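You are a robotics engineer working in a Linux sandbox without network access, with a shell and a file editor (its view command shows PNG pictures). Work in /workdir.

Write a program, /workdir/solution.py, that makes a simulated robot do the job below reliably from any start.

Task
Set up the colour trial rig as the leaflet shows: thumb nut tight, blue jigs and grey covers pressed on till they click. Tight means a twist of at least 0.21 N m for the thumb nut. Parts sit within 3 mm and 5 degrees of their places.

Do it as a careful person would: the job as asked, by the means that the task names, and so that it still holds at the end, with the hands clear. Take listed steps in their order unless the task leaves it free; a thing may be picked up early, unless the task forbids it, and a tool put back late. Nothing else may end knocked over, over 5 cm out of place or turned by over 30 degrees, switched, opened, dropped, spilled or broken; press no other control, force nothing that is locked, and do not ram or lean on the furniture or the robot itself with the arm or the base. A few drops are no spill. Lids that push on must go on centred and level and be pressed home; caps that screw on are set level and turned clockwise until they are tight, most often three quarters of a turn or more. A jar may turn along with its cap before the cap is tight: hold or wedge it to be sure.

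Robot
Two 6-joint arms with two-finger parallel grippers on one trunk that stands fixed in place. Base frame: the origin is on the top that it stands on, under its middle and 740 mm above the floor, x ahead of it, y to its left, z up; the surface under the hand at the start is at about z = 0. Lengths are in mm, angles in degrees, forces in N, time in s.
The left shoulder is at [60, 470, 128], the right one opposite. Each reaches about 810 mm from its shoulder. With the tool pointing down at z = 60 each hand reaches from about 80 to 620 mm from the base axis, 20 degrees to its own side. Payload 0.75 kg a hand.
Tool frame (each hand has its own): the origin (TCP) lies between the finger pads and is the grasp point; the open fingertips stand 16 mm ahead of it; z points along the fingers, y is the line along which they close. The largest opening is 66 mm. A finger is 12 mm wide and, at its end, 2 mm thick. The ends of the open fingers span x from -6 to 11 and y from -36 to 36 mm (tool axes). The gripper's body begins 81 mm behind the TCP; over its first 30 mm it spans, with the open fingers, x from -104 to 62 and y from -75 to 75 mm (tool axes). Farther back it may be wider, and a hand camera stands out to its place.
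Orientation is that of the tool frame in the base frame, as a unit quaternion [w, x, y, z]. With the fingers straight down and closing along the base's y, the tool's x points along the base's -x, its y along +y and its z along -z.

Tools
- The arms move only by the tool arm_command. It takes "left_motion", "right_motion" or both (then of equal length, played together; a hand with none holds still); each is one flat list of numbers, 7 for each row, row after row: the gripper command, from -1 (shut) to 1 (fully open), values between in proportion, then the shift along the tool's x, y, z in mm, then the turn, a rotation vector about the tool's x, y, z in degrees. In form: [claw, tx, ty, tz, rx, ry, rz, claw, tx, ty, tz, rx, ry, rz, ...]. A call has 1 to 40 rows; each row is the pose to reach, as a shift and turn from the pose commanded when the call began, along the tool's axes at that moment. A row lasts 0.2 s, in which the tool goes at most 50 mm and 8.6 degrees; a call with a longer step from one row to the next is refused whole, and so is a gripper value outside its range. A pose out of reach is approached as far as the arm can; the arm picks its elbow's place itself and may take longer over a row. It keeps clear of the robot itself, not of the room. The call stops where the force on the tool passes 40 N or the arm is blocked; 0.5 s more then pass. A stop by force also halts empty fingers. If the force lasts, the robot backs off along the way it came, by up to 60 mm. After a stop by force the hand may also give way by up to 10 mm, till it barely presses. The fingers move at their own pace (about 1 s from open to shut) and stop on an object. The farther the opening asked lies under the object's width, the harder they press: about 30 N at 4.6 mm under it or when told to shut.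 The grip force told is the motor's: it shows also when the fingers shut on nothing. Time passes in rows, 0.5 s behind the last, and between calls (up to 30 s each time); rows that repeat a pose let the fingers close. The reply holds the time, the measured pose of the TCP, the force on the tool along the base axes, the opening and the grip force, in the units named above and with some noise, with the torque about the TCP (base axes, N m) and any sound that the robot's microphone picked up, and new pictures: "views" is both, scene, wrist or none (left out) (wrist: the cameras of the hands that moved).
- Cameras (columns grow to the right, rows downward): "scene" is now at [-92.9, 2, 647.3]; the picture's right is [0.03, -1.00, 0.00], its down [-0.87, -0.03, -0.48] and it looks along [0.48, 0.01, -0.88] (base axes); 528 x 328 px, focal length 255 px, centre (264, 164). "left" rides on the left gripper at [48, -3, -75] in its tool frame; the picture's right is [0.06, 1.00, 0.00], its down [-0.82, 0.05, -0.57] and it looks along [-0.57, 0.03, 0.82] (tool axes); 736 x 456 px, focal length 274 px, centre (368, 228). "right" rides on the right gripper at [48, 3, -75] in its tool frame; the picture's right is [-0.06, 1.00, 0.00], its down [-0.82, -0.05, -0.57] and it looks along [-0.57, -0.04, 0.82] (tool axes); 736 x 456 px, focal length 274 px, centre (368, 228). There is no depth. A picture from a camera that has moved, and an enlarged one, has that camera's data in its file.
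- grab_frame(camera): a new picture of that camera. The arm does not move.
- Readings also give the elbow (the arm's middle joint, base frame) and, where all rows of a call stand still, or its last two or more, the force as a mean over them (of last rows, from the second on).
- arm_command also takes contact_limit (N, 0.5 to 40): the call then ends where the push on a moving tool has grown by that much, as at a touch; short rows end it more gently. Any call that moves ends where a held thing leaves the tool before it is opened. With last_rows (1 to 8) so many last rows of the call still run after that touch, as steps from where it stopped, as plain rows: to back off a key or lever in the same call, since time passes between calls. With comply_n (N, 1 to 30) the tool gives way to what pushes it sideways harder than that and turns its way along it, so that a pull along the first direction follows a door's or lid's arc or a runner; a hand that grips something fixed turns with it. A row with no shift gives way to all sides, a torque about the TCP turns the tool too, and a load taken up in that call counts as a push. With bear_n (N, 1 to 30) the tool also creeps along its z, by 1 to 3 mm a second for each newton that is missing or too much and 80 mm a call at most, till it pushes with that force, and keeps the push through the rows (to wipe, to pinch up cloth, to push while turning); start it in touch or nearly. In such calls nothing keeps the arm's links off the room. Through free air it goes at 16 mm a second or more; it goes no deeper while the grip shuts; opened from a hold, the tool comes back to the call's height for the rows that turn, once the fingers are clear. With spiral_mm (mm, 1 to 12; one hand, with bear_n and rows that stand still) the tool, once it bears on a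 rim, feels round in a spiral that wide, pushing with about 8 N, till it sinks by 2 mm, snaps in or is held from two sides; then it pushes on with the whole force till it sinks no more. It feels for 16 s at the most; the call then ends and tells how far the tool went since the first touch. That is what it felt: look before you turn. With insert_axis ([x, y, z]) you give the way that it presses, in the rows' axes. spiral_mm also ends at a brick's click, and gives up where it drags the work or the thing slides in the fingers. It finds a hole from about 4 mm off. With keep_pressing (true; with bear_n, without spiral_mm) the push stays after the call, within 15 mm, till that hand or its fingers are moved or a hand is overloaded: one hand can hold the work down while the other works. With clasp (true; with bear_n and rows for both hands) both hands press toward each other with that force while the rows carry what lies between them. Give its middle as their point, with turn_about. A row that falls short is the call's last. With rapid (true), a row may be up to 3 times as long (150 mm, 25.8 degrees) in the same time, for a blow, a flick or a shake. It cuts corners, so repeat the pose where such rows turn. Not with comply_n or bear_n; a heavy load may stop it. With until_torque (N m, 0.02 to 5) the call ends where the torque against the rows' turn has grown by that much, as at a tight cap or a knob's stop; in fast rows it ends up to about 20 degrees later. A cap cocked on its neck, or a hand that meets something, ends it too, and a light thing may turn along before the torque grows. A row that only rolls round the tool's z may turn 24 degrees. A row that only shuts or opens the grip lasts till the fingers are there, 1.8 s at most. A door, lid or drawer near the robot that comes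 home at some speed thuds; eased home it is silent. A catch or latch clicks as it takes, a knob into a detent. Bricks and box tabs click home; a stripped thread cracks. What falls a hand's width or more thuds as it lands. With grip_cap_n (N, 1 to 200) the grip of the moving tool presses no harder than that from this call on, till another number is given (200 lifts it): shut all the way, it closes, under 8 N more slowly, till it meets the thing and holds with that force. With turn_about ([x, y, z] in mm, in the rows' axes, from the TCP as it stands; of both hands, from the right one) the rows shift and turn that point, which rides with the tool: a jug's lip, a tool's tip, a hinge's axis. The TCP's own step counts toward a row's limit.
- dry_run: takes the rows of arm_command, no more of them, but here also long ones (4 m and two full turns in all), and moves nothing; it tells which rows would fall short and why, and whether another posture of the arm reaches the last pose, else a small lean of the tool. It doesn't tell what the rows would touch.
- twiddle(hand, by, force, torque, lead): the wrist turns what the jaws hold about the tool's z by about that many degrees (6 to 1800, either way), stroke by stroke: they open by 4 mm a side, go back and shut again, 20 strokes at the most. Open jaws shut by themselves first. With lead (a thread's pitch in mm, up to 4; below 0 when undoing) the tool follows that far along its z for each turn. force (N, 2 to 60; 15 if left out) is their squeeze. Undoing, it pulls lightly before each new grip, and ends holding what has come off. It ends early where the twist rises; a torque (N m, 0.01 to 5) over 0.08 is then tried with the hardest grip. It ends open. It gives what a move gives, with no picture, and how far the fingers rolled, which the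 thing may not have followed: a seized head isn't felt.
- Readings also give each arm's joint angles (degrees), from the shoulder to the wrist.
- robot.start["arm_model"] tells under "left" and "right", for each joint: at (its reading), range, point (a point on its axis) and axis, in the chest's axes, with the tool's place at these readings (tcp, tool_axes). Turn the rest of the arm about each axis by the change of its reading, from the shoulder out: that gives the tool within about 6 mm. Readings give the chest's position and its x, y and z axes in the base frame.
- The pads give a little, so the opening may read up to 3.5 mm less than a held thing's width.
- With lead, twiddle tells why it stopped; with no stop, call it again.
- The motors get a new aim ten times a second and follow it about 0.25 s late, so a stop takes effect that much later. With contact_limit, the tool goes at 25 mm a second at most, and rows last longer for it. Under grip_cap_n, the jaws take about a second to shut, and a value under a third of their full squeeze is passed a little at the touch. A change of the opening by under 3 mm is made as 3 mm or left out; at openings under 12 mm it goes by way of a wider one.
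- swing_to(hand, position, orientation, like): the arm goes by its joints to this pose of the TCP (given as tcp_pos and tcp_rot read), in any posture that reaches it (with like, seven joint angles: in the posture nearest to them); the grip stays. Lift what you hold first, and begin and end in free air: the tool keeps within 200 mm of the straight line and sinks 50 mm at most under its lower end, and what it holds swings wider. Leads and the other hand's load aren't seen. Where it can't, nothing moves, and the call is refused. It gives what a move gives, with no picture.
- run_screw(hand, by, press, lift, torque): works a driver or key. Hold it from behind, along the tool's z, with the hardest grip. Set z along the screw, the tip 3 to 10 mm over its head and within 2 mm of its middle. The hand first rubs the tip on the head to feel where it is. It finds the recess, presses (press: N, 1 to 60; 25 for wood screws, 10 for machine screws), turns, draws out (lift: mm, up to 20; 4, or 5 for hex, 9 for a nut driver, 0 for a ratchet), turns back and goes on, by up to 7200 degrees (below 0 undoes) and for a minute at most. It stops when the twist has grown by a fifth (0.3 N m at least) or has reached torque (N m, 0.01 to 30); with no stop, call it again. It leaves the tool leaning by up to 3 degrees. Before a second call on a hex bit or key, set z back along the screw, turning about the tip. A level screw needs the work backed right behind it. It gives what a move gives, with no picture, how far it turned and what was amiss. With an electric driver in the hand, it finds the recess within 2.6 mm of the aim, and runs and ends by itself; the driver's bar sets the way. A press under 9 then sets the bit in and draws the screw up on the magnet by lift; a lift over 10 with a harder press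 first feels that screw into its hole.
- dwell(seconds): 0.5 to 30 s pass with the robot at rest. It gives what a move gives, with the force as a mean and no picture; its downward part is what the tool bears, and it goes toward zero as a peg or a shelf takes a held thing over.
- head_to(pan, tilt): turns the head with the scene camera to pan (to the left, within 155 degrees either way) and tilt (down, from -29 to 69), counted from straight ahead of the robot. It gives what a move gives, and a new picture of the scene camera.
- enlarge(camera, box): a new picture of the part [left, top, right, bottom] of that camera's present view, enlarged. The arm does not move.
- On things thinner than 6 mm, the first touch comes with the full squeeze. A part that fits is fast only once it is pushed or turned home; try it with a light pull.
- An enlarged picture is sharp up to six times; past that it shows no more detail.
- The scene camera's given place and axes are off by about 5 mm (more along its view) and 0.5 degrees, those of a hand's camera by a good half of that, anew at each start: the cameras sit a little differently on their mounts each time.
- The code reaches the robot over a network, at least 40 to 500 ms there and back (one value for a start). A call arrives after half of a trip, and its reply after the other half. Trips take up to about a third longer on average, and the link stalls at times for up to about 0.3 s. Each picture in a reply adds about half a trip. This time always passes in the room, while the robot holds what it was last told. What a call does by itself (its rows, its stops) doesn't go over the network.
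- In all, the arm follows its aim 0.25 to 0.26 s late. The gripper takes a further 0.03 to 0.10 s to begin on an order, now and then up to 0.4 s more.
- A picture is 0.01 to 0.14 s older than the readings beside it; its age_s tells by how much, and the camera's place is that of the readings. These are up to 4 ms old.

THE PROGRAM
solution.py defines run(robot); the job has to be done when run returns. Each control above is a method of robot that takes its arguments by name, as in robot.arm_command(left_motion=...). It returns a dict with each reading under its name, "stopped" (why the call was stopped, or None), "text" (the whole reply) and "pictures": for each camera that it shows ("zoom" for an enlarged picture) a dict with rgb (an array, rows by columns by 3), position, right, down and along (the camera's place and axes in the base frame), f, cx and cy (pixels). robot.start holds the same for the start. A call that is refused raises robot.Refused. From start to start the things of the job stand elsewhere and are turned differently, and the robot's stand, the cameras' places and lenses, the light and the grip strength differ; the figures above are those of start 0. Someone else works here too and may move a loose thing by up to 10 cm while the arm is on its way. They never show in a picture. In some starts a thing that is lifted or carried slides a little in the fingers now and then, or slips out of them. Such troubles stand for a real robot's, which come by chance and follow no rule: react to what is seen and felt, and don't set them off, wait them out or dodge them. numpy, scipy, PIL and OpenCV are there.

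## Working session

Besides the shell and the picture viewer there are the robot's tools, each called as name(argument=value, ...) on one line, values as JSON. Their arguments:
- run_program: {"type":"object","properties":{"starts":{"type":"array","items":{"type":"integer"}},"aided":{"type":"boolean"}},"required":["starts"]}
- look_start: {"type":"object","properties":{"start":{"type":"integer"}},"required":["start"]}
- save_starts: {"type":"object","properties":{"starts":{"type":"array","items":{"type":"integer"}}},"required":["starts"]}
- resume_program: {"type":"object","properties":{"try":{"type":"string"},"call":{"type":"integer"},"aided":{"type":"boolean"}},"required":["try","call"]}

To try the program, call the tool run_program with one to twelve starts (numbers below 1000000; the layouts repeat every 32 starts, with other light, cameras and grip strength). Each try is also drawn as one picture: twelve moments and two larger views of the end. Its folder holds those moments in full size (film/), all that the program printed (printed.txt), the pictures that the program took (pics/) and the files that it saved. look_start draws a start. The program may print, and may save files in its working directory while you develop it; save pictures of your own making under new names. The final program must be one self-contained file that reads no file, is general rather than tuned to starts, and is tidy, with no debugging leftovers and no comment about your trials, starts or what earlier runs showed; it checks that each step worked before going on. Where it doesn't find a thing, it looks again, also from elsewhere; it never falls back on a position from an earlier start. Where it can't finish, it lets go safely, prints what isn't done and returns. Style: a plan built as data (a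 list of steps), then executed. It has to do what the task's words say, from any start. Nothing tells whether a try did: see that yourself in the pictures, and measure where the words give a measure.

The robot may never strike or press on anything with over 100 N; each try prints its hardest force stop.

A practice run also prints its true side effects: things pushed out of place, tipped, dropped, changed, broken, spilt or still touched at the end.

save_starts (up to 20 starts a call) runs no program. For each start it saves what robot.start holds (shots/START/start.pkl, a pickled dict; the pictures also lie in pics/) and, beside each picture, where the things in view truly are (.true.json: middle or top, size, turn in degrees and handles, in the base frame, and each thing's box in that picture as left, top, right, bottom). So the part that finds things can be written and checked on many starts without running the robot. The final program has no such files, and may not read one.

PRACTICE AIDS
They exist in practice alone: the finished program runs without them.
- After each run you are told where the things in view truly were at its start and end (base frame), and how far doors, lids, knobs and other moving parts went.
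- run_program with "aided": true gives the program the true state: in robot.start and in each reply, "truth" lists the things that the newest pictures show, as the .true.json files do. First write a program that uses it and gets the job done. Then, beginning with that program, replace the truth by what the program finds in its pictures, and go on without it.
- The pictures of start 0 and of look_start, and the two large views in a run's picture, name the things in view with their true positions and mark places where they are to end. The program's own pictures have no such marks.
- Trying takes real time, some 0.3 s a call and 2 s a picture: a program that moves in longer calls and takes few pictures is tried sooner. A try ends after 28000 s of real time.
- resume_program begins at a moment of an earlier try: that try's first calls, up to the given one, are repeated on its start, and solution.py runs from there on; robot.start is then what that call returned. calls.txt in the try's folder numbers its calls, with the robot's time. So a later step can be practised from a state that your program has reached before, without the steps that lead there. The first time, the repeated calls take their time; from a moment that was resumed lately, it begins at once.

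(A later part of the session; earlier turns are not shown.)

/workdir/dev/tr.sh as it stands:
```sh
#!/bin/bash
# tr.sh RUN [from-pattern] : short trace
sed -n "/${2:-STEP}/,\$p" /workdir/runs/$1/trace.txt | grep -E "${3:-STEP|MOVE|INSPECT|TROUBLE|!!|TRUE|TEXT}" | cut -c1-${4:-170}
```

run_program(starts=[2,5,8,10,11,12,13,15], aided=true)

```text
start 2: the program ran to its end; ended at 2377 s after 1308 calls; force stops 0; side effects: none; picture: runs/030_start2/film.png
truly, at the start (base frame, mm): drive wheel middle [236.0, 179.0, 12.0], turned 91.0 degrees; spray shield middle [392.0, 212.0, 10.0], turned -102.0 degrees; wheel spindle middle [596.0, 423.0, 41.0], turned -98.0 degrees; drip cone middle [498.0, 32.0, 10.0], turned -161.0 degrees; wheel spindle middle [190.0, 272.0, 41.0], turned 20.0 degrees; drip cone middle [442.0, -79.0, 10.0], turned -18.0 degrees; wheel spindle middle [446.0, 357.0, 41.0], turned 107.0 degrees; drip cone middle [196.0, -194.0, 10.0], turned 69.0 degrees; wheel spindle middle [166.0, 370.0, 41.0], turned 91.0 degrees; drip cone middle [573.0, -261.0, 10.0], turned -67.0 degrees; thumb nut middle [183.0, 89.0, 8.0], turned 69.0 degrees; trial jig middle [541.0, -348.0, 8.0], turned -3.0 degrees; primed cover middle [110.0, -228.0, 12.0], turned -16.0 degrees; trial jig middle [419.0, -144.0, 14.0], turned -79.0 degrees; primed cover middle [299.0, -338.0, 12.0], turned 63.0 degrees; trial jig middle [414.0, -304.0, 14.0], turned 115.0 degrees
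truly, at the end (base frame, mm): spray shield middle [339.0, 19.0, 65.0], turned 180.0 degrees; wheel spindle middle [381.0, -23.0, 71.0], turned -159.0 degrees; drip cone middle [380.0, 62.0, 68.0], turned -163.0 degrees; drip cone middle [296.0, -22.0, 68.0], turned 56.0 degrees; wheel spindle middle [381.0, 62.0, 71.0], turned 63.0 degrees; drip cone middle [381.0, -23.0, 68.0], turned 70.0 degrees; drip cone middle [296.0, 63.0, 68.0], turned -36.0 degrees; thumb nut middle [338.0, 20.0, 82.0], turned 57.0 degrees; trial jig middle [296.0, 63.0, 130.0], turned -90.0 degrees; primed cover middle [381.0, -23.0, 168.0], turned 90.0 degrees; trial jig middle [296.0, -22.0, 130.0], turned -91.0 degrees; primed cover middle [296.0, -22.0, 168.0], turned -91.0 degrees; trial jig middle [381.0, 62.0, 130.0], turned -90.0 degrees; primed cover middle [381.0, 62.0, 168.0], turned 90.0 degrees; trial jig middle [381.0, -23.0, 130.0], turned -90.0 degrees; primed cover middle [296.0, 63.0, 168.0], turned -90.0 degrees
Could not put on the far right jig: the right arm stopped: stopped in row 6 (right hand): 
Could not put on the far left cover: the right arm stopped: stopped in row 14 (right hand)
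Could not put on the near left cover: the near left cover does not go on.
Could not put on the near right cover: the near right cover does not go on.
The rig is set up.

start 5: the program ran to its end; ended at 1730 s after 814 calls; force stops 0; side effects: none; picture: runs/030_start5/film.png
truly, at the start (base frame, mm): drive wheel middle [344.0, 115.0, 12.0], turned -124.0 degrees; spray shield middle [480.0, 294.0, 10.0], turned 2.0 degrees; wheel spindle middle [174.0, -18.0, 41.0], turned -16.0 degrees; drip cone middle [471.0, -31.0, 10.0], turned 37.0 degrees; wheel spindle middle [166.0, 172.0, 41.0], turned 115.0 degrees; drip cone middle [405.0, -212.0, 10.0], turned 11.0 degrees; wheel spindle middle [325.0, 284.0, 41.0], turned -132.0 degrees; drip cone middle [103.0, -62.0, 10.0], turned 48.0 degrees; wheel spindle middle [478.0, 56.0, 41.0], turned -10.0 degrees; drip cone middle [216.0, -105.0, 10.0], turned 88.0 degrees; thumb nut middle [349.0, 199.0, 8.0], turned 150.0 degrees; trial jig middle [580.0, -343.0, 8.0], turned -89.0 degrees; primed cover middle [83.0, -207.0, 12.0], turned 152.0 degrees; trial jig middle [413.0, -157.0, 8.0], turned 90.0 degrees; primed cover middle [479.0, -457.0, 12.0], turned 120.0 degrees; trial jig middle [302.0, -258.0, 8.0], turned 77.0 degrees
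truly, at the end (base frame, mm): spray shield middle [338.0, -30.0, 65.0], turned 0.0 degrees; wheel spindle middle [381.0, 13.0, 71.0], turned 0.0 degrees; drip cone middle [296.0, -72.0, 68.0], turned 81.0 degrees; drip cone middle [380.0, -72.0, 68.0], turned 24.0 degrees; wheel spindle middle [295.0, -72.0, 71.0], turned 168.0 degrees; drip cone middle [381.0, 13.0, 68.0], turned 53.0 degrees; wheel spindle middle [381.0, -72.0, 71.0], turned -23.0 degrees; drip cone middle [295.0, 13.0, 68.0], turned 103.0 degrees; thumb nut middle [338.0, -30.0, 82.0], turned 140.0 degrees; trial jig middle [295.0, -72.0, 130.0], turned -90.0 degrees; primed cover middle [381.0, 13.0, 168.0], turned 90.0 degrees; trial jig middle [381.0, 13.0, 130.0], turned -90.0 degrees; primed cover middle [295.0, 13.0, 168.0], turned -91.0 degrees; trial jig middle [295.0, 13.0, 130.0], turned -91.0 degrees; primed cover middle [295.0, -72.0, 168.0], turned -89.0 degrees; trial jig middle [381.0, -72.0, 130.0], turned -91.0 degrees
Could not put on the spray shield: the left arm stopped: stopped in row 5 (left hand): the
The rig is set up.

start 8: the program ran to its end; ended at 1814 s after 963 calls; force stops 2, the hardest at 42 N; side effects: none; picture: runs/030_start8/film.png
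truly, at the start (base frame, mm): drive wheel middle [208.0, 62.0, 12.0], turned 63.0 degrees; spray shield middle [434.0, 157.0, 10.0], turned -90.0 degrees; wheel spindle middle [486.0, -7.0, 41.0], turned 45.0 degrees; drip cone middle [502.0, -98.0, 10.0], turned 80.0 degrees; wheel spindle middle [92.0, 62.0, 41.0], turned 44.0 degrees; drip cone middle [191.0, -78.0, 10.0], turned -48.0 degrees; wheel spindle middle [110.0, 243.0, 41.0], turned -176.0 degrees; drip cone middle [379.0, -507.0, 10.0], turned 95.0 degrees; wheel spindle middle [213.0, 285.0, 41.0], turned -144.0 degrees; drip cone middle [312.0, 113.0, 10.0], turned 170.0 degrees; thumb nut middle [440.0, -130.0, 8.0], turned -87.0 degrees; trial jig middle [386.0, -205.0, 10.0], turned -94.0 degrees; primed cover middle [272.0, -351.0, 12.0], turned -76.0 degrees; trial jig middle [411.0, -291.0, 12.0], turned 5.0 degrees; primed cover middle [379.0, -399.0, 12.0], turned -101.0 degrees; trial jig middle [534.0, -357.0, 14.0], turned -97.0 degrees
truly, at the end (base frame, mm): spray shield middle [338.0, -80.0, 65.0], turned -90.0 degrees; wheel spindle middle [381.0, -122.0, 71.0], turned 44.0 degrees; drip cone middle [380.0, -37.0, 68.0], turned 94.0 degrees; wheel spindle middle [380.0, -38.0, 71.0], turned 15.0 degrees; drip cone middle [296.0, -122.0, 68.0], turned -64.0 degrees; wheel spindle middle [295.0, -38.0, 71.0], turned -162.0 degrees; drip cone middle [296.0, -38.0, 68.0], turned 156.0 degrees; wheel spindle middle [296.0, -123.0, 71.0], turned 169.0 degrees; drip cone middle [381.0, -122.0, 68.0], turned 154.0 degrees; thumb nut middle [338.0, -80.0, 82.0], turned 171.0 degrees; trial jig middle [381.0, -122.0, 130.0], turned -91.0 degrees; primed cover middle [381.0, -122.0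, 168.0], turned 89.0 degrees; trial jig middle [295.0, -38.0, 130.0], turned -89.0 degrees; primed cover middle [296.0, -123.0, 168.0], turned -88.0 degrees; trial jig middle [380.0, -38.0, 130.0], turned -90.0 degrees; primed cover middle [295.0, -38.0, 168.0], turned 90.0 degrees
Could not put on the far left cover: the right arm stopped: stopped in row 4 (right hand):
Could not put on the far right cover: the right arm stopped: stopped in row 5 (right hand)
Could not press home the far right cover: the far right cover has not clicked.
The rig is set up.

start 10: the program ran to its end; ended at 2744 s after 1304 calls; force stops 0; side effects: none; picture: runs/030_start10/film.png
truly, at the start (base frame, mm): drive wheel middle [109.0, -62.0, 12.0], turned -112.0 degrees; spray shield middle [445.0, 146.0, 10.0], turned -93.0 degrees; wheel spindle middle [120.0, 333.0, 41.0], turned -115.0 degrees; drip cone middle [502.0, -114.0, 10.0], turned -71.0 degrees; wheel spindle middle [287.0, 92.0, 41.0], turned -179.0 degrees; drip cone middle [157.0, -165.0, 10.0], turned -154.0 degrees; wheel spindle middle [349.0, 312.0, 41.0], turned 6.0 degrees; drip cone middle [362.0, -335.0, 10.0], turned 89.0 degrees; wheel spindle middle [583.0, 235.0, 41.0], turned -164.0 degrees; drip cone middle [254.0, -233.0, 10.0], turned 52.0 degrees; thumb nut middle [482.0, -14.0, 8.0], turned 23.0 degrees; trial jig middle [243.0, -479.0, 8.0], turned 32.0 degrees; primed cover middle [212.0, -60.0, 12.0], turned 128.0 degrees; trial jig middle [522.0, -539.0, 8.0], turned 118.0 degrees; primed cover middle [208.0, -561.0, 12.0], turned 74.0 degrees; trial jig middle [575.0, -402.0, 8.0], turned -112.0 degrees
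truly, at the end (base frame, mm): drive wheel middle [339.0, -80.0, 42.0], turned -143.0 degrees; spray shield middle [445.0, 146.0, 10.0], turned -93.0 degrees; wheel spindle middle [120.0, 333.0, 41.0], turned -115.0 degrees; drip cone middle [502.0, -114.0, 10.0], turned -71.0 degrees; wheel spindle middle [296.0, -38.0, 71.0], turned -179.0 degrees; drip cone middle [157.0, -165.0, 10.0], turned -154.0 degrees; wheel spindle middle [381.0, -123.0, 71.0], turned -82.0 degrees; drip cone middle [362.0, -335.0, 10.0], turned 89.0 degrees; wheel spindle middle [381.0, -38.0, 71.0], turned 166.0 degrees; drip cone middle [254.0, -233.0, 10.0], turned 52.0 degrees; thumb nut middle [482.0, -14.0, 8.0], turned 23.0 degrees; trial jig middle [243.0, -479.0, 8.0], turned 32.0 degrees; primed cover middle [212.0, -60.0, 12.0], turned 128.0 degrees; trial jig middle [522.0, -539.0, 8.0], turned 118.0 degrees; primed cover middle [208.0, -561.0, 12.0], turned 74.0 degrees; trial jig middle [575.0, -402.0, 8.0], turned -112.0 degrees
Could not put on the near right spindle: no wheel spindle could be taken up.
Could not put on the near right spindle: no wheel spindle could be taken up.
Could not put on the near right spindle: no wheel spindle could be taken up.
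Could not put on the near right spindle: no wheel spindle could be taken up.
Not done: put on the near right spindle; put on the spray shield; put on the thumb nut; ru

start 11: the program ran to its end; ended at 472 s after 275 calls; force stops 0; side effects: none; picture: runs/030_start11/film.png
truly, at the start (base frame, mm): drive wheel middle [93.0, 127.0, 12.0], turned 59.0 degrees; spray shield middle [421.0, 245.0, 10.0], turned -84.0 degrees; wheel spindle middle [178.0, 337.0, 41.0], turned 70.0 degrees; drip cone middle [475.0, -27.0, 10.0], turned 153.0 degrees; wheel spindle middle [224.0, 425.0, 41.0], turned -104.0 degrees; drip cone middle [503.0, -96.0, 10.0], turned -25.0 degrees; wheel spindle middle [359.0, 380.0, 41.0], turned -9.0 degrees; drip cone middle [174.0, -51.0, 10.0], turned 33.0 degrees; wheel spindle middle [616.0, 327.0, 41.0], turned 164.0 degrees; drip cone middle [343.0, -147.0, 10.0], turned 17.0 degrees; thumb nut middle [173.0, 230.0, 8.0], turned -131.0 degrees; trial jig middle [243.0, 76.0, 19.0], turned 179.0 degrees; primed cover middle [481.0, 55.0, 12.0], turned 16.0 degrees; trial jig middle [566.0, -259.0, 8.0], turned 59.0 degrees; primed cover middle [279.0, -267.0, 12.0], turned 170.0 degrees; trial jig middle [359.0, -202.0, 8.0], turned 70.0 degrees
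truly, at the end (base frame, mm): drive wheel middle [338.0, 21.0, 42.0], turned 89.0 degrees; spray shield middle [421.0, 245.0, 10.0], turned -84.0 degrees; wheel spindle middle [248.0, 456.0, 14.0], turned 69.0 degrees; drip cone middle [475.0, -27.0, 10.0], turned 153.0 degrees; wheel spindle middle [381.0, 62.0, 71.0], turned -131.0 degrees; drip cone middle [503.0, -96.0, 10.0], turned -25.0 degrees; wheel spindle middle [296.0, 62.0, 71.0], turned -53.0 degrees; drip cone middle [174.0, -51.0, 10.0], turned 33.0 degrees; wheel spindle middle [380.0, -22.0, 71.0], turned 119.0 degrees; drip cone middle [343.0, -147.0, 10.0], turned 17.0 degrees; thumb nut middle [173.0, 230.0, 8.0], turned -131.0 degrees; trial jig middle [268.0, 190.0, 8.0], turned 120.0 degrees; primed cover middle [189.0, -167.0, 12.0], turned -91.0 degrees; trial jig middle [566.0, -259.0, 8.0], turned 59.0 degrees; primed cover middle [279.0, -267.0, 12.0], turned 170.0 degrees; trial jig middle [359.0, -202.0, 8.0], turned 70.0 degrees
Could not put on the near left spindle: the left arm stopped: stopped in row 9 (left hand)
Could not put on the near right spindle: no way to take a wheel spindle.
Could not put on the near right spindle: no way to take a wheel spindle.
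Could not put on the near right spindle: no way to take a wheel spindle.
Not done: put on the near right spindle; put on the spray shield; put on the thumb nut; ru

start 12: the program ran to its end; ended at 2425 s after 1098 calls; force stops 0; side effects: none; picture: runs/030_start12/film.png
truly, at the start (base frame, mm): drive wheel middle [267.0, 58.0, 12.0], turned 6.0 degrees; spray shield middle [443.0, 151.0, 10.0], turned -91.0 degrees; wheel spindle middle [155.0, 34.0, 41.0], turned -99.0 degrees; drip cone middle [466.0, -120.0, 10.0], turned -40.0 degrees; wheel spindle middle [129.0, 319.0, 41.0], turned 82.0 degrees; drip cone middle [488.0, -189.0, 10.0], turned 155.0 degrees; wheel spindle middle [139.0, 113.0, 41.0], turned 76.0 degrees; drip cone middle [627.0, -363.0, 10.0], turned 20.0 degrees; wheel spindle middle [275.0, 247.0, 41.0], turned 77.0 degrees; drip cone middle [75.0, -325.0, 10.0], turned 41.0 degrees; thumb nut middle [492.0, -38.0, 8.0], turned 141.0 degrees; trial jig middle [162.0, -283.0, 8.0], turned 159.0 degrees; primed cover middle [298.0, -542.0, 12.0], turned 10.0 degrees; trial jig middle [527.0, -496.0, 8.0], turned -159.0 degrees; primed cover middle [368.0, -242.0, 12.0], turned -167.0 degrees; trial jig middle [265.0, -283.0, 8.0], turned 14.0 degrees
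truly, at the end (base frame, mm): spray shield middle [339.0, -81.0, 65.0], turned -91.0 degrees; wheel spindle middle [381.0, -38.0, 71.0], turned -114.0 degrees; drip cone middle [296.0, -37.0, 68.0], turned -11.0 degrees; wheel spindle middle [295.0, -122.0, 71.0], turned -85.0 degrees; drip cone middle [381.0, -38.0, 68.0], turned 170.0 degrees; wheel spindle middle [296.0, -37.0, 71.0], turned 91.0 degrees; drip cone middle [295.0, -123.0, 68.0], turned -175.0 degrees; wheel spindle middle [380.0, -123.0, 71.0], turned 107.0 degrees; thumb nut middle [338.0, -80.0, 82.0], turned 142.0 degrees; trial jig middle [381.0, -38.0, 130.0], turned -90.0 degrees; primed cover middle [277.0, -393.0, 13.0], turned 61.0 degrees; trial jig middle [380.0, -123.0, 130.0], turned -90.0 degrees; primed cover middle [380.0, -123.0, 168.0], turned 91.0 degrees; trial jig middle [296.0, -37.0, 130.0], turned -90.0 degrees; primed cover middle [381.0, -38.0, 168.0], turned 90.0 degrees; trial jig middle [295.0, -122.0, 130.0], turned -90.0 degrees
Could not put on the near right spindle: the left arm stopped: out of reach.
Could not put on the far left cover: the right arm stopped: out of reach.
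Could not put on the far left cover: the right arm stopped: out of reach.
Could not put on the far left cover: the right arm stopped: out of reach.
Not done: put on the near right cover; press home the near right cover; straighten the nea

start 13: the program ran to its end; ended at 2517 s after 1107 calls; force stops 0; side effects: none; picture: runs/030_start13/film.png
truly, at the start (base frame, mm): drive wheel middle [171.0, 37.0, 12.0], turned 88.0 degrees; spray shield middle [420.0, 137.0, 10.0], turned 83.0 degrees; wheel spindle middle [285.0, 200.0, 41.0], turned 89.0 degrees; drip cone middle [487.0, -117.0, 10.0], turned 54.0 degrees; wheel spindle middle [303.0, 280.0, 41.0], turned -26.0 degrees; drip cone middle [502.0, -199.0, 10.0], turned -148.0 degrees; wheel spindle middle [104.0, 217.0, 41.0], turned 157.0 degrees; drip cone middle [183.0, -208.0, 10.0], turned 132.0 degrees; wheel spindle middle [490.0, -10.0, 41.0], turned -118.0 degrees; drip cone middle [376.0, -567.0, 10.0], turned -132.0 degrees; thumb nut middle [442.0, 335.0, 8.0], turned -16.0 degrees; trial jig middle [247.0, -204.0, 8.0], turned 35.0 degrees; primed cover middle [182.0, -65.0, 12.0], turned -87.0 degrees; trial jig middle [243.0, -518.0, 8.0], turned -140.0 degrees; primed cover middle [367.0, -364.0, 12.0], turned -105.0 degrees; trial jig middle [570.0, -391.0, 8.0], turned 113.0 degrees
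truly, at the end (base frame, mm): spray shield middle [339.0, -81.0, 65.0], turned 90.0 degrees; drip cone middle [296.0, -122.0, 68.0], turned 69.0 degrees; drip cone middle [381.0, -122.0, 68.0], turned -144.0 degrees; wheel spindle middle [295.0, -123.0, 71.0], turned -134.0 degrees; drip cone middle [296.0, -38.0, 68.0], turned 134.0 degrees; wheel spindle middle [381.0, -123.0, 71.0], turned -118.0 degrees; drip cone middle [381.0, -37.0, 68.0], turned -70.0 degrees; thumb nut middle [338.0, -80.0, 82.0], turned -93.0 degrees; trial jig middle [381.0, -37.0, 130.0], turned -90.0 degrees; primed cover middle [381.0, -37.0, 168.0], turned 89.0 degrees; trial jig middle [295.0, -123.0, 130.0], turned -90.0 degrees; primed cover middle [381.0, -123.0, 168.0], turned -91.0 degrees; trial jig middle [381.0, -123.0, 130.0], turned -91.0 degrees; primed cover middle [296.0, -38.0, 168.0], turned 90.0 degrees; trial jig middle [296.0, -38.0, 130.0], turned -90.0 degrees; primed cover middle [295.0, -123.0, 168.0], turned 90.0 degrees
Could not put on the near left spindle: the left arm stopped: stopped in row 5 (left hand)
Could not put on the near left jig: the right arm stopped: out of reach.
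Could not put on the near left jig: the right arm stopped: out of reach.
Could not put on the far right jig: the right arm stopped: out of reach.
The rig is set up.

start 15: the program ran to its end; ended at 2383 s after 946 calls; force stops 0; side effects: none; picture: runs/030_start15/film.png
truly, at the start (base frame, mm): drive wheel middle [152.0, 114.0, 12.0], turned 100.0 degrees; spray shield middle [435.0, 230.0, 10.0], turned -90.0 degrees; wheel spindle middle [118.0, 246.0, 41.0], turned 5.0 degrees; drip cone middle [472.0, 65.0, 10.0], turned -89.0 degrees; wheel spindle middle [300.0, 168.0, 41.0], turned -90.0 degrees; drip cone middle [196.0, -5.0, 10.0], turned -52.0 degrees; wheel spindle middle [369.0, 375.0, 41.0], turned 179.0 degrees; drip cone middle [190.0, -69.0, 10.0], turned -6.0 degrees; wheel spindle middle [446.0, 414.0, 41.0], turned -144.0 degrees; drip cone middle [152.0, -197.0, 10.0], turned -5.0 degrees; thumb nut middle [253.0, 274.0, 8.0], turned -96.0 degrees; trial jig middle [354.0, -382.0, 8.0], turned -104.0 degrees; primed cover middle [319.0, -260.0, 12.0], turned -27.0 degrees; trial jig middle [596.0, -261.0, 8.0], turned -142.0 degrees; primed cover middle [109.0, -120.0, 12.0], turned -107.0 degrees; trial jig middle [437.0, -143.0, 14.0], turned -133.0 degrees
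truly, at the end (base frame, mm): spray shield middle [338.0, 20.0, 65.0], turned -90.0 degrees; wheel spindle middle [380.0, 62.0, 71.0], turned 34.0 degrees; drip cone middle [296.0, -22.0, 68.0], turned -119.0 degrees; wheel spindle middle [381.0, -22.0, 71.0], turned -105.0 degrees; drip cone middle [380.0, 62.0, 68.0], turned -21.0 degrees; drip cone middle [296.0, 63.0, 68.0], turned 10.0 degrees; drip cone middle [381.0, -22.0, 68.0], turned -18.0 degrees; thumb nut middle [338.0, 20.0, 82.0], turned -106.0 degrees; trial jig middle [380.0, 62.0, 130.0], turned -91.0 degrees; primed cover middle [380.0, 62.0, 168.0], turned 89.0 degrees; trial jig middle [295.0, -22.0, 130.0], turned -89.0 degrees; primed cover middle [296.0, 63.0, 168.0], turned -90.0 degrees; trial jig middle [296.0, 63.0, 130.0], turned -90.0 degrees; primed cover middle [295.0, -22.0, 168.0], turned -89.0 degrees; trial jig middle [381.0, -22.0, 130.0], turned -90.0 degrees; primed cover middle [381.0, -22.0, 168.0], turned 90.0 degrees
Could not turn the far left jig: the left arm cannot reach.
Could not put on the near left jig: the trial jig was missed.
The rig is set up.
```

```bash
cd /workdir; for s in 2 5 8 10 11 12 13 15; do echo "== $s"; grep -E "TROUBLE|CRASH|While" runs/030_start$s/trace.txt | cut -c1-260; done
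```

```text
== 2
[489] TROUBLE the right arm stopped: stopped in row 6 (right hand): the held thing left the tool; the commanded pose is now the measured one @ [('carry_out', 1801), ('glide', 756), ('follow', 741), ('send', 690)]
[621] TROUBLE the right arm stopped: stopped in row 14 (right hand): the held thing left the tool; the commanded pose is now the measured one @ [('travel', 1493), ('sweep', 767), ('follow', 741), ('send', 690)]
[776] TROUBLE the near left cover does not go on @ [('put_on', 1985), ('thread_on', 1970)]
[997] TROUBLE the near right cover does not go on @ [('put_on', 1985), ('thread_on', 1970)]
[1049] TROUBLE the primed cover lies badly in the hand @ [('put_on', 1980), ('fetch', 1818), ('carry_out', 1800), ('check_grip', 1650)]
[1147] TROUBLE the near right cover does not go on @ [('put_on', 1985), ('thread_on', 1970)]
[1253] TROUBLE no primed cover could be taken up @ [('put_on', 1980), ('fetch', 1820)]
== 5
[163] TROUBLE the left arm stopped: stopped in row 5 (left hand): the held thing left the tool; the commanded pose is now the measured one @ [('carry_out', 1801), ('glide', 756), ('follow', 741), ('send', 690)]
== 8
[650] TROUBLE the right arm stopped: stopped in row 4 (right hand): the force on the tool passed its limit at 42 N (the readings are from after the stop); the commanded pose is now the measured one @ [('set_down', 1782), ('glide', 756), ('follow', 741), ('send
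[773] TROUBLE the right arm stopped: stopped in row 5 (right hand): the held thing left the tool; the commanded pose is now the measured one @ [('carry_out', 1801), ('glide', 756), ('follow', 741), ('send', 690)]
[867] TROUBLE the far right cover has not clicked @ [('press_home', 2139)]
== 10
[318] TROUBLE no wheel spindle could be taken up @ [('put_on', 1980), ('fetch', 1820)]
[512] TROUBLE no wheel spindle could be taken up @ [('put_on', 1980), ('fetch', 1820)]
[706] TROUBLE no wheel spindle could be taken up @ [('put_on', 1980), ('fetch', 1820)]
[900] TROUBLE no wheel spindle could be taken up @ [('put_on', 1980), ('fetch', 1820)]
[1094] TROUBLE no wheel spindle could be taken up @ [('put_on', 1980), ('fetch', 1820)]
[1288] TROUBLE no wheel spindle could be taken up @ [('put_on', 1980), ('fetch', 1820)]
== 11
[135] TROUBLE the left arm stopped: stopped in row 9 (left hand): the held thing left the tool; the commanded pose is now the measured one @ [('travel', 1493), ('sweep', 767), ('follow', 741), ('send', 690)]
[194] TROUBLE no way to take a wheel spindle @ [('put_on', 1980), ('fetch', 1817), ('next_move', 1721)]
[210] TROUBLE no way to take a wheel spindle @ [('put_on', 1980), ('fetch', 1817), ('next_move', 1721)]
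[223] TROUBLE no way to take a wheel spindle @ [('put_on', 1980), ('fetch', 1817), ('next_move', 1721)]
[236] TROUBLE no way to take a wheel spindle @ [('put_on', 1980), ('fetch', 1817), ('next_move', 1721)]
[249] TROUBLE no way to take a wheel spindle @ [('put_on', 1980), ('fetch', 1817), ('next_move', 1721)]
[262] TROUBLE no way to take a wheel spindle @ [('put_on', 1980), ('fetch', 1817), ('next_move', 1721)]
== 12
[143] TROUBLE the left arm stopped: out of reach @ [('close_in', 1729), ('glide', 756), ('follow', 741), ('send', 690)]
[584] TROUBLE the right arm stopped: out of reach @ [('close_in', 1727), ('glide', 756), ('follow', 741), ('send', 690)]
[604] TROUBLE the right arm stopped: out of reach @ [('close_in', 1727), ('glide', 756), ('follow', 741), ('send', 690)]
[624] TROUBLE the right arm stopped: out of reach @ [('close_in', 1727), ('glide', 756), ('follow', 741), ('send', 690)]
[644] TROUBLE the right arm stopped: out of reach @ [('close_in', 1727), ('glide', 756), ('follow', 741), ('send', 690)]
[882] TROUBLE no primed cover could be taken up @ [('put_on', 1980), ('fetch', 1820)]
[922] TROUBLE no primed cover could be taken up @ [('put_on', 1980), ('fetch', 1820)]
[962] TROUBLE no primed cover could be taken up @ [('put_on', 1980), ('fetch', 1820)]
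[1002] TROUBLE no primed cover could be taken up @ [('put_on', 1980), ('fetch', 1820)]
[1042] TROUBLE no primed cover could be taken up @ [('put_on', 1980), ('fetch', 1820)]
[1082] TROUBLE no primed cover could be taken up @ [('put_on', 1980), ('fetch', 1820)]
== 13
[107] TROUBLE the left arm stopped: stopped in row 5 (left hand): the held thing left the tool; the commanded pose is now the measured one @ [('travel', 1493), ('sweep', 767), ('follow', 741), ('send', 690)]
[469] TROUBLE the right arm stopped: out of reach @ [('close_in', 1727), ('glide', 756), ('follow', 741), ('send', 690)]
[489] TROUBLE the right arm stopped: out of reach @ [('close_in', 1727), ('glide', 756), ('follow', 741), ('send', 690)]
[555] TROUBLE the right arm stopped: out of reach @ [('close_in', 1729), ('glide', 756), ('follow', 741), ('send', 690)]
[744] TROUBLE the right arm stopped: out of reach @ [('travel', 1493), ('sweep', 767), ('follow', 741), ('send', 690)]
[761] TROUBLE the right arm stopped: out of reach @ [('travel', 1493), ('sweep', 767), ('follow', 741), ('send', 690)]
[778] TROUBLE the right arm stopped: out of reach @ [('travel', 1493), ('sweep', 767), ('follow', 741), ('send', 690)]
[795] TROUBLE the right arm stopped: out of reach @ [('travel', 1493), ('sweep', 767), ('follow', 741), ('send', 690)]
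[979] TROUBLE the right arm stopped: out of reach @ [('close_in', 1727), ('glide', 756), ('follow', 741), ('send', 690)]
[999] TROUBLE the right arm stopped: out of reach @ [('close_in', 1727), ('glide', 756), ('follow', 741), ('send', 690)]
[1019] TROUBLE the right arm stopped: out of reach @ [('close_in', 1727), ('glide', 756), ('follow', 741), ('send', 690)]
== 15
[419] TROUBLE the left arm cannot reach @ [('let_go', 1769), ('glide', 756), ('line', 750), ('posture', 643)]
[472] TROUBLE the trial jig was missed @ [('put_on', 1980), ('fetch', 1818), ('carry_out', 1799), ('grip', 1739)]
```

```bash
cd /workdir && dev/tr.sh 030_start10 "near right spindle" "STEP|MOVE|CARRY|INSPECT|TROUBLE|stock" 230 | head -40
```

```text
[140] STEP put_on near right spindle cpu 43
[140] MOVE 0.3s wheel spindle [119. 337.  41.] left final cost 4.3 grasp 6 open 32 32 [  21.  -25.  146.   23.   79. -138.] [70. 40. 55. -6. 55. 12.]
[142]  stock 0.3s  GONE wheel spindle
[142]  stock 0.3s 
[156]  stock 9.4s cone 0.99 [ 510 -114   10] t0 d0.0; cone 0.97 [ 367 -340   10] t0 d0.0; cone 0.97 [ 258 -236   10] t0 d0.0; cover 0.97 [ 449 -547   13] t90 d0.1; cone 0.94 [ 159 -168   10] t0 d0.0; jig 0.94 [ 425 -237   13] t82 
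[156] MOVE 0.3s wheel spindle [119. 337.  41.] left final cost 4.3 grasp 6 open 32 32 [  21.  -25.  146.   23.   79. -137.] [70. 40. 55. -6. 55. 12.]
[158]  stock 0.7s  GONE wheel spindle
[158]  stock 0.7s 
[172]  stock 9.5s cone 0.99 [ 510 -114   10] t0 d0.0; cone 0.97 [ 367 -340   10] t0 d0.0; cone 0.97 [ 257 -236   10] t0 d0.0; cover 0.97 [ 449 -547   13] t90 d0.0; cone 0.94 [ 159 -168   10] t0 d0.0; jig 0.94 [ 425 -237   13] t82 
[172] MOVE 0.3s wheel spindle [119. 337.  41.] left final cost 4.3 grasp 6 open 32 32 [  21.  -25.  146.   23.   79. -137.] [70. 40. 55. -6. 55. 12.]
[174]  stock 0.7s  GONE wheel spindle
[174]  stock 0.7s 
[188]  stock 9.7s cone 1.00 [ 510 -114   10] t0 d0.0; cone 0.97 [ 367 -340   10] t0 d0.0; cone 0.97 [ 257 -236   10] t0 d0.0; cover 0.97 [ 449 -547   13] t90 d0.1; cone 0.94 [ 159 -168   10] t0 d0.0; jig 0.95 [ 425 -237   13] t82 
[188] MOVE 0.3s wheel spindle [119. 337.  41.] left final cost 4.3 grasp 6 open 32 32 [  21.  -25.  146.   23.   79. -137.] [70. 40. 55. -6. 55. 12.]
[190]  stock 0.5s  GONE wheel spindle
[190]  stock 0.5s 
[204]  stock 9.7s cone 1.00 [ 510 -114   10] t0 d0.0; cone 0.97 [ 367 -340   10] t0 d0.1; cone 0.97 [ 257 -236   10] t0 d0.0; cover 0.97 [ 449 -547   13] t90 d0.1; cone 0.94 [ 159 -168   10] t0 d0.0; jig 0.93 [ 425 -237   13] t82 
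[204] MOVE 0.3s wheel spindle [119. 337.  41.] left final cost 4.3 grasp 6 open 32 32 [  21.  -25.  146.   23.   79. -137.] [70. 40. 55. -6. 55. 12.]
[206]  stock 0.5s  GONE wheel spindle
[206]  stock 0.6s 
[220]  stock 9.3s cone 1.00 [ 510 -114   10] t0 d0.0; cone 0.97 [ 367 -340   10] t0 d0.0; cone 0.97 [ 257 -236   10] t0 d0.0; cover 0.97 [ 449 -547   13] t90 d0.0; cone 0.94 [ 159 -168   10] t0 d0.0; jig 0.94 [ 425 -237   13] t82 
[220] MOVE 0.3s wheel spindle [119. 337.  41.] left final cost 4.3 grasp 6 open 32 32 [  21.  -25.  146.   23.   79. -137.] [70. 40. 55. -6. 55. 12.]
[222]  stock 0.6s  GONE wheel spindle
[222]  stock 0.6s 
[236]  stock 9.4s cone 1.00 [ 510 -114   10] t0 d0.0; cone 0.97 [ 258 -236   10] t0 d0.2; cone 0.97 [ 367 -340   10] t0 d0.0; cover 0.97 [ 449 -547   13] t90 d0.0; cone 0.95 [ 159 -168   10] t0 d0.0; jig 0.94 [ 425 -237   13] t82 
[236] MOVE 0.3s wheel spindle [119. 337.  41.] left final cost 4.3 grasp 6 open 32 32 [  21.  -25.  146.   23.   79. -137.] [70. 40. 55. -6. 55. 12.]
[238]  stock 0.7s  GONE wheel spindle
[238]  stock 0.6s 
[252]  stock 9.9s cone 0.99 [ 510 -114   10] t0 d0.0; cone 0.97 [ 367 -340   10] t0 d0.0; cover 0.97 [ 449 -547   13] t90 d0.0; cone 0.97 [ 258 -236   10] t0 d0.0; cone 0.94 [ 159 -168   10] t0 d0.0; jig 0.94 [ 425 -237   13] t82 
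[252] MOVE 0.3s wheel spindle [119. 337.  41.] left final cost 4.3 grasp 6 open 32 32 [  21.  -25.  146.   23.   79. -138.] [70. 40. 55. -6. 55. 12.]
[254]  stock 0.7s  GONE wheel spindle
[254]  stock 0.6s 
[268]  stock 9.8s cone 1.00 [ 510 -114   10] t0 d0.0; cone 0.97 [ 367 -340   10] t0 d0.0; cover 0.97 [ 449 -547   13] t91 d0.0; cone 0.97 [ 258 -236   10] t0 d0.0; cone 0.94 [ 159 -168   10] t0 d0.0; jig 0.94 [ 425 -237   13] t82 
[268] MOVE 0.3s wheel spindle [119. 337.  41.] left final cost 4.3 grasp 6 open 32 32 [  21.  -25.  146.   23.   79. -138.] [70. 40. 55. -6. 55. 12.]
[270]  stock 0.5s  GONE wheel spindle
[270]  stock 0.5s 
[284]  stock 9.1s cone 0.99 [ 510 -114   10] t0 d0.0; cone 0.97 [ 367 -340   10] t0 d0.0; cone 0.97 [ 257 -236   10] t0 d0.0; cover 0.97 [ 449 -547   13] t91 d0.0; cone 0.94 [ 159 -168   10] t0 d0.0; jig 0.94 [ 425 -237   13] t82 
[284] MOVE 0.3s wheel spindle [119. 337.  41.] left final cost 4.3 grasp 6 open 32 32 [  21.  -25.  146.   23.   79. -138.] [70. 40. 55. -6. 55. 12.]
[286]  stock 0.7s  GONE wheel spindle
[286]  stock 0.6s 
```

```bash
cd /workdir && dev/tr.sh 030_start11 "STEP" "STEP|MOVE|CARRY|INSPECT|TROUBLE|stock|!!" 260 | head -60
```

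```text
[0] STEP find_rig base cpu 0
[15]  stock 8.3s cone 0.99 [ 343 -153   10] t0 NEW; cone 0.98 [ 503 -101   10] t0 NEW; cone 0.98 [475 -32  10] t0 NEW; wheel 0.97 [ 92 123  12] t0 NEW; shield 0.94 [422 241   9] t0 NEW; jig 0.94 [241  71  23] t92 NEW; jig 0.93 [ 360 -208    9] t87 NEW; cone 0.
[15] STEP calibrate base cpu 12
[53]  stock 8.2s cone 0.99 [ 347 -146   10] t0 NEW; cone 0.98 [507 -94  10] t0 NEW; cone 0.97 [478 -24  10] t0 NEW; wheel 0.97 [ 94 127  12] t0 NEW; jig 0.94 [ 364 -201    9] t87 NEW; shield 0.94 [424 249   9] t0 NEW; jig 0.93 [243  77  23] t91 NEW; cone 0.93 
[53] STEP make_room base cpu 34
[53] CARRY primed cover left grasp 62 (479.9 72.0 12.6 | tilt 90.0 yaw 16.2) to (205.7 -168.5 12.6 | tilt 90.0 yaw -90.0)
[55]  stock 0.6s cone 0.98 [478 -25  11] t0 d1.2; cover 0.90 [484  56  13] t90 d0.8
[68]  stock 0.4s cover 0.83 [ 192 -167   13] t90 d2.2
[68] STEP put_on drive wheel cpu 39
[68] MOVE 1.2s trial jig [243.  77.  23.] left to (226.7 166.5 6.3 | tilt 87.4 yaw 120.0) cost 9.4 grasp 75 open 46.7 46.7 [ 76.   7. 111. -20.  57.  85.] [ 49.   7. 120.  -3.  52.  -9.]
[68] CARRY trial jig left grasp 75 (242.1 26.8 24.3 | tilt 91.3 yaw 179.0) to (226.7 166.5 6.3 | tilt 87.4 yaw 120.0)
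[70]  stock 0.6s jig 0.95 [246  77  19] t90 d4.3
[83]  stock 0.6s jig 0.93 [270 191   9] t87 d0.7; nut 0.00 [174 232   8] t0 d0.0
[83] MOVE 0.2s drive wheel [ 94. 127.  12.] left final cost 0.7 grasp 0 open 38 38 [ 85.   3. 113.  -0.  64.  -5.] [58. 38. 48. -0. 94. -1.]
[85]  stock 0.3s wheel 0.94 [ 95 127  12] t0 d1.0
[105] INSPECT drive wheel h -0.4 yaw -59.6 [([338.0, 21.0, 42.0], 89.0, 0)]
[105] STEP put_on far left spindle cpu 43
[105] MOVE 0.2s wheel spindle [223. 427.  40.] left final cost 0.0 grasp 0 open 32 32 [ 15. -32. 144.  -0.  68.  -0.] [52. 35. 60. -0. 85.  7.]
[107]  stock 0.4s spindle 0.78 [224 425  41] t0 d1.9; spindle 0.74 [178 336  41] t0 d2.1
[126] INSPECT far left spindle h 1.2 yaw -44.6 [([381.0, 62.0, 71.0], -131.0, 0)]
[126] STEP put_on near left spindle cpu 45
[126] MOVE 0.2s wheel spindle [178. 336.  41.] left final cost 0.0 grasp 0 open 32 32 [ 49. -30. 143.  -0.  67.   4.] [60. 24. 77. -0. 78.  0.]
[128]  stock 0.3s spindle 0.81 [178 337  41] t0 d0.6; nut 0.00 [174 232   8] t0 d0.0
[135]    !! arm_command stopped in row 9 (left hand): the held thing left the tool; the commanded pose is now the measured one {'heard': 'thud', 'stopped in row 9 (left hand)': 'the held thing left the tool; the commanded pose is now the measured one'} 
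[135] TROUBLE the left arm stopped: stopped in row 9 (left hand): the held thing left the tool; the commanded pose is now the measured one @ [('travel', 1493), ('sweep', 767), ('follow', 741), ('send', 690)]
[151]  stock 10.2s cone 0.99 [ 347 -146   10] t0 d0.0; cone 0.98 [507 -94  10] t0 d0.0; cone 0.98 [478 -25  11] t0 d0.0; jig 0.95 [270 191   9] t87 d0.0; jig 0.94 [ 364 -201    9] t87 d0.0; shield 0.94 [424 248  10] t0 d0.1; cover 0.93 [ 192 -167   13] t90 d0.
[151] STEP put_on near left spindle cpu 57
[151] MOVE 0.2s wheel spindle [359. 383.  41.] left final cost 0.0 grasp 0 open 32 32 [ 16.  -3. 119.  -0.  64.   1.] [60. 24. 77. -0. 78.  0.]
[153]  stock 0.4s spindle 0.82 [359 381  41] t0 d1.9
[172] INSPECT near left spindle h -0.4 yaw -59.6 [([296.0, 62.0, 71.0], -53.0, 0)]
[172] STEP put_on far right spindle cpu 58
[172] MOVE 0.3s wheel spindle [617. 332.  41.] left final cost 1.7 grasp 4 open 32 32 [14. 28. 77.  1. 55. -2.] [56. 35. 62.  1. 63. -4.]
[174]  stock 0.6s spindle 0.75 [617 329  41] t0 d2.5
[194] INSPECT far right spindle h 0.3 yaw -59.6 [([380.0, -22.0, 71.0], 119.0, 0)]
[194] STEP put_on near right spindle cpu 60
[194] TROUBLE no way to take a wheel spindle @ [('put_on', 1980), ('fetch', 1817), ('next_move', 1721)]
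[210]  stock 10.5s cone 0.99 [ 347 -146   10] t0 d0.0; cone 0.98 [507 -94  10] t0 d0.0; cone 0.95 [478 -25  11] t0 d0.0; jig 0.95 [270 191   9] t87 d0.0; jig 0.95 [ 364 -201    9] t87 d0.0; shield 0.94 [423 248  10] t0 d0.1; cover 0.93 [ 192 -167   13] t90 d0.
[210] STEP put_on near right spindle cpu 71
[210] TROUBLE no way to take a wheel spindle @ [('put_on', 1980), ('fetch', 1817), ('next_move', 1721)]
[223]  stock 10.1s cone 0.98 [ 347 -146   10] t0 d0.0; cone 0.98 [507 -94  10] t0 d0.0; cone 0.95 [478 -25  11] t0 d0.0; jig 0.95 [270 191   9] t87 d0.0; cover 0.94 [ 192 -167   13] t90 d0.0; jig 0.94 [ 364 -201    9] t88 d0.0; shield 0.94 [423 248  10] t0 d0.
[223] STEP put_on near right spindle cpu 82
[223] TROUBLE no way to take a wheel spindle @ [('put_on', 1980), ('fetch', 1817), ('next_move', 1721)]
[236]  stock 9.6s cone 0.99 [ 347 -146   10] t0 d0.0; cone 0.98 [507 -94  10] t0 d0.0; cone 0.95 [478 -25  11] t0 d0.0; jig 0.95 [270 191   9] t87 d0.0; jig 0.94 [ 364 -201    9] t87 d0.0; shield 0.94 [424 249   9] t0 d0.3; cover 0.94 [ 192 -167   13] t90 d0.0
[236] STEP put_on near right spindle cpu 93
[236] TROUBLE no way to take a wheel spindle @ [('put_on', 1980), ('fetch', 1817), ('next_move', 1721)]
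[249]  stock 9.9s cone 0.98 [ 347 -146   10] t0 d0.0; cone 0.98 [507 -94  10] t0 d0.0; cone 0.95 [478 -25  11] t0 d0.0; jig 0.95 [270 191   9] t87 d0.0; jig 0.95 [ 364 -201    9] t88 d0.0; shield 0.94 [424 249   9] t0 d0.1; cover 0.94 [ 192 -167   13] t90 d0.0
[249] STEP put_on near right spindle cpu 103
[249] TROUBLE no way to take a wheel spindle @ [('put_on', 1980), ('fetch', 1817), ('next_move', 1721)]
[262]  stock 9.2s cone 0.99 [ 347 -146   10] t0 d0.0; cone 0.98 [507 -94  10] t0 d0.0; cone 0.95 [478 -25  11] t0 d0.0; jig 0.95 [270 191   9] t87 d0.0; jig 0.95 [ 364 -201    9] t87 d0.0; shield 0.94 [424 249   9] t0 d0.1; cover 0.93 [ 192 -167   13] t90 d0.0
[262] STEP put_on near right spindle cpu 113
[262] TROUBLE no way to take a wheel spindle @ [('put_on', 1980), ('fetch', 1817), ('next_move', 1721)]
[275]  stock 9.9s cone 0.99 [ 347 -146   10] t0 d0.0; cone 0.98 [507 -94  10] t0 d0.0; cone 0.96 [478 -25  11] t0 d0.0; jig 0.95 [270 191   9] t87 d0.0; jig 0.95 [ 364 -201    9] t87 d0.0; shield 0.94 [424 249   9] t0 d0.1; cover 0.94 [ 192 -167   13] t90 d0.0
```

```bash
cd /workdir && ls runs/030_start10 | head -80 | tr '\n' ' '; cat dev/n1.py dev/dv.py dev/mont.py | head -90
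```

```text
calls.txt film film.png log.pkl mot.pkl pics printed.txt solution.py trace.txt v_0015_stock.jpg v_0054_stock.jpg v_0056_stock.jpg v_0062_grip.jpg v_0065_grip.jpg v_0067_grip.jpg v_0077_sight.jpg v_0080_stock.jpg v_0085_grip.jpg v_0088_grip.jpg v_0090_grip.jpg v_0097_sight.jpg v_0099_stock.jpg v_0104_grip.jpg v_0107_grip.jpg v_0109_grip.jpg v_0117_sight.jpg v_0119_stock.jpg v_0125_grip.jpg v_0128_grip.jpg v_0130_grip.jpg v_0140_sight.jpg v_0142_stock.jpg v_0156_stock.jpg v_0158_stock.jpg v_0172_stock.jpg v_0174_stock.jpg v_0188_stock.jpg v_0190_stock.jpg v_0204_stock.jpg v_0206_stock.jpg v_0220_stock.jpg v_0222_stock.jpg v_0236_stock.jpg v_0238_stock.jpg v_0252_stock.jpg v_0254_stock.jpg v_0268_stock.jpg v_0270_stock.jpg v_0284_stock.jpg v_0286_stock.jpg v_0300_stock.jpg v_0302_stock.jpg v_0316_stock.jpg v_0318_stock.jpg v_0334_stock.jpg v_0336_stock.jpg v_0350_stock.jpg v_0352_stock.jpg v_0366_stock.jpg v_0368_stock.jpg v_0382_stock.jpg v_0384_stock.jpg v_0398_stock.jpg v_0400_stock.jpg v_0414_stock.jpg v_0416_stock.jpg v_0430_stock.jpg v_0432_stock.jpg v_0446_stock.jpg v_0448_stock.jpg v_0462_stock.jpg v_0464_stock.jpg v_0478_stock.jpg v_0480_stock.jpg v_0494_stock.jpg v_0496_stock.jpg v_0510_stock.jpg v_0512_stock.jpg v_0528_stock.jpg v_0530_stock.jpg import sys; sys.path.insert(0,'/workdir/dev')
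from dv import *; globals().update(load())
def views(run):
    out=[]
    for d in pickle.load(open('/workdir/runs/%s/log.pkl'%run,'rb')):
        v=View(dict(rgb=cv2.imdecode(d['jpg'],1),f=d['f'],cx=d['c'][0],cy=d['c'][1]),d['T']); v.d=d
        if 'tool' in d:
            class A: pose=d['tool']; mount=inv(d['tool'])@d['T']; width=d['width']; calibrated=True
            v.blocked=hand_view(A,dict(rgb=v.rgb,f=v.f,cx=v.c[0],cy=v.c[1])).blocked
        out.append(v)
    return out
if __name__=='__main__':
    np.set_printoptions(precision=2,suppress=True)
    V=views('023_start0')[1:4]; g=inv(NUT.grasps[0].T); ims=[]
    for r in (14.8,14.4,14.2,14.0):
        sh=Shape([turned([(r,0),(r,15.2)],'brass')],[circle(4.4,15.2),circle(r-.1,15.2)])
        for v in V:
            F=fit(sh,v.d['tool']@g,[v],(2,.6,2,1,3,1),(12,8,6,4,3,3),frame=v.d['tool']); print(r,'%.2f'%F.support,to_twist(inv(v.d['tool'])@F.T@inv(g)))
        ims.append(draw(v,sh,F.T,k=4)[130*4:250*4,310*4:440*4])
    sheet([ims[0],ims[2]],2)
import pickle,sys,glob,os,time
G={}
def load(names=None):
    for f in sorted(glob.glob('/workdir/src/*.py')):
        if names is None or os.path.basename(f)[0] in names: exec(compile(open(f).read(),f,'exec'),G)
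    return G
def draw(view,shape,T,im=None,col=(0,255,0),k=1,others=()):
    cv2=G['cv2']; np=G['np']
    if im is None: im=cv2.resize(view.rgb,None,fx=k,fy=k,interpolation=cv2.INTER_CUBIC)
    P,n,a,b=G['outline'](shape,T,view,3.0/k,others)
    for u,v in view.project(G['apply'](T,P))*k: im[int(v),int(u)]=col
    return im
def sheet(ims,cols,out='/tmp/m1.png',scale=1.0):
    cv2=G['cv2']; np=G['np']
    h=max(i.shape[0] for i in ims); w=max(i.shape[1] for i in ims)
    M=np.zeros((h*((len(ims)+cols-1)//cols),w*cols,3),'u1')
    for k,i in enumerate(ims): M[(k//cols)*h:(k//cols)*h+i.shape[0],(k%cols)*w:(k%cols)*w+i.shape[1]]=i
    if scale!=1: M=cv2.resize(M,None,fx=scale,fy=scale,interpolation=cv2.INTER_AREA)
    cv2.imwrite(out,M[...,::-1])
def text(im,s,at=(3,14),col=(255,255,0)):
    G['cv2'].putText(im,s,at,0,0.45,col,1,G['cv2'].LINE_AA); return im
def plot(series,w=520,h=300,title=''):
    """series: list of (x,y,colour,join)"""
    cv2=G['cv2']; np=G['np']; im=np.full((h,w,3),255,'u1')
    X=np.concatenate([s[0] for s in series]); Y=np.concatenate([s[1] for s in series]); x0,x1,y0,y1=X.min(),X.max(),Y.min(),Y.max()
    f=lambda x,y:(int(30+(x-x0)/(x1-x0+1e-9)*(w-40)),int(h-15-(y-y0)/(y1-y0+1e-9)*(h-35)))
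    if y0<0<y1: cv2.line(im,f(x0,0),f(x1,0),(200,200,200))
    for x,y,c,j in series:
        P=[f(a,b) for a,b in zip(x,y)]
        for p in P: cv2.circle(im,p,2,c,-1)
        if j:
            for p,q in zip(P,P[1:]): cv2.line(im,p,q,c,1,cv2.LINE_AA)
    text(im,f'{title} x {x0:.2f}..{x1:.2f} y {y0:.2f}..{y1:.2f}',col=(0,0,0)); return im
import sys
from PIL import Image, ImageDraw
def mont(files,out,cols=2,rot=False,scale=1.0):
    ims=[Image.open(f).convert('RGB') for f in files]
    if rot: ims=[i.rotate(180) for i in ims]
    if scale!=1: ims=[i.resize((int(i.width*scale),int(i.height*scale)),Image.LANCZOS) for i in ims]
    w=max(i.width for i in ims); h=max(i.height for i in ims)
    rows=(len(ims)+cols-1)//cols
    M=Image.new('RGB',(w*cols,h*rows))
    d=ImageDraw.Draw(M)
    for k,i in enumerate(ims):
        M.paste(i,((k%cols)*w,(k//cols)*h)); d.text(((k%cols)*w+3,(k//cols)*h+3),files[k].split('/')[-1],fill=(255,255,0))
    M.save(out)
if __name__=='__main__':
    import argparse
    a=argparse.ArgumentParser(); a.add_argument('files',nargs='+'); a.add_argument('-o',default='/tmp/m.png'); a.add_argument('-c',type=int,default=2); a.add_argument('-r',action='store_true'); a.add_argument('-s',type=float,default=1.0)
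    a=a.parse_args(); mont(a.files,a.o,a.c,a.r,a.s)
```

View /workdir/runs/030_start10/v_0142_stock.jpg

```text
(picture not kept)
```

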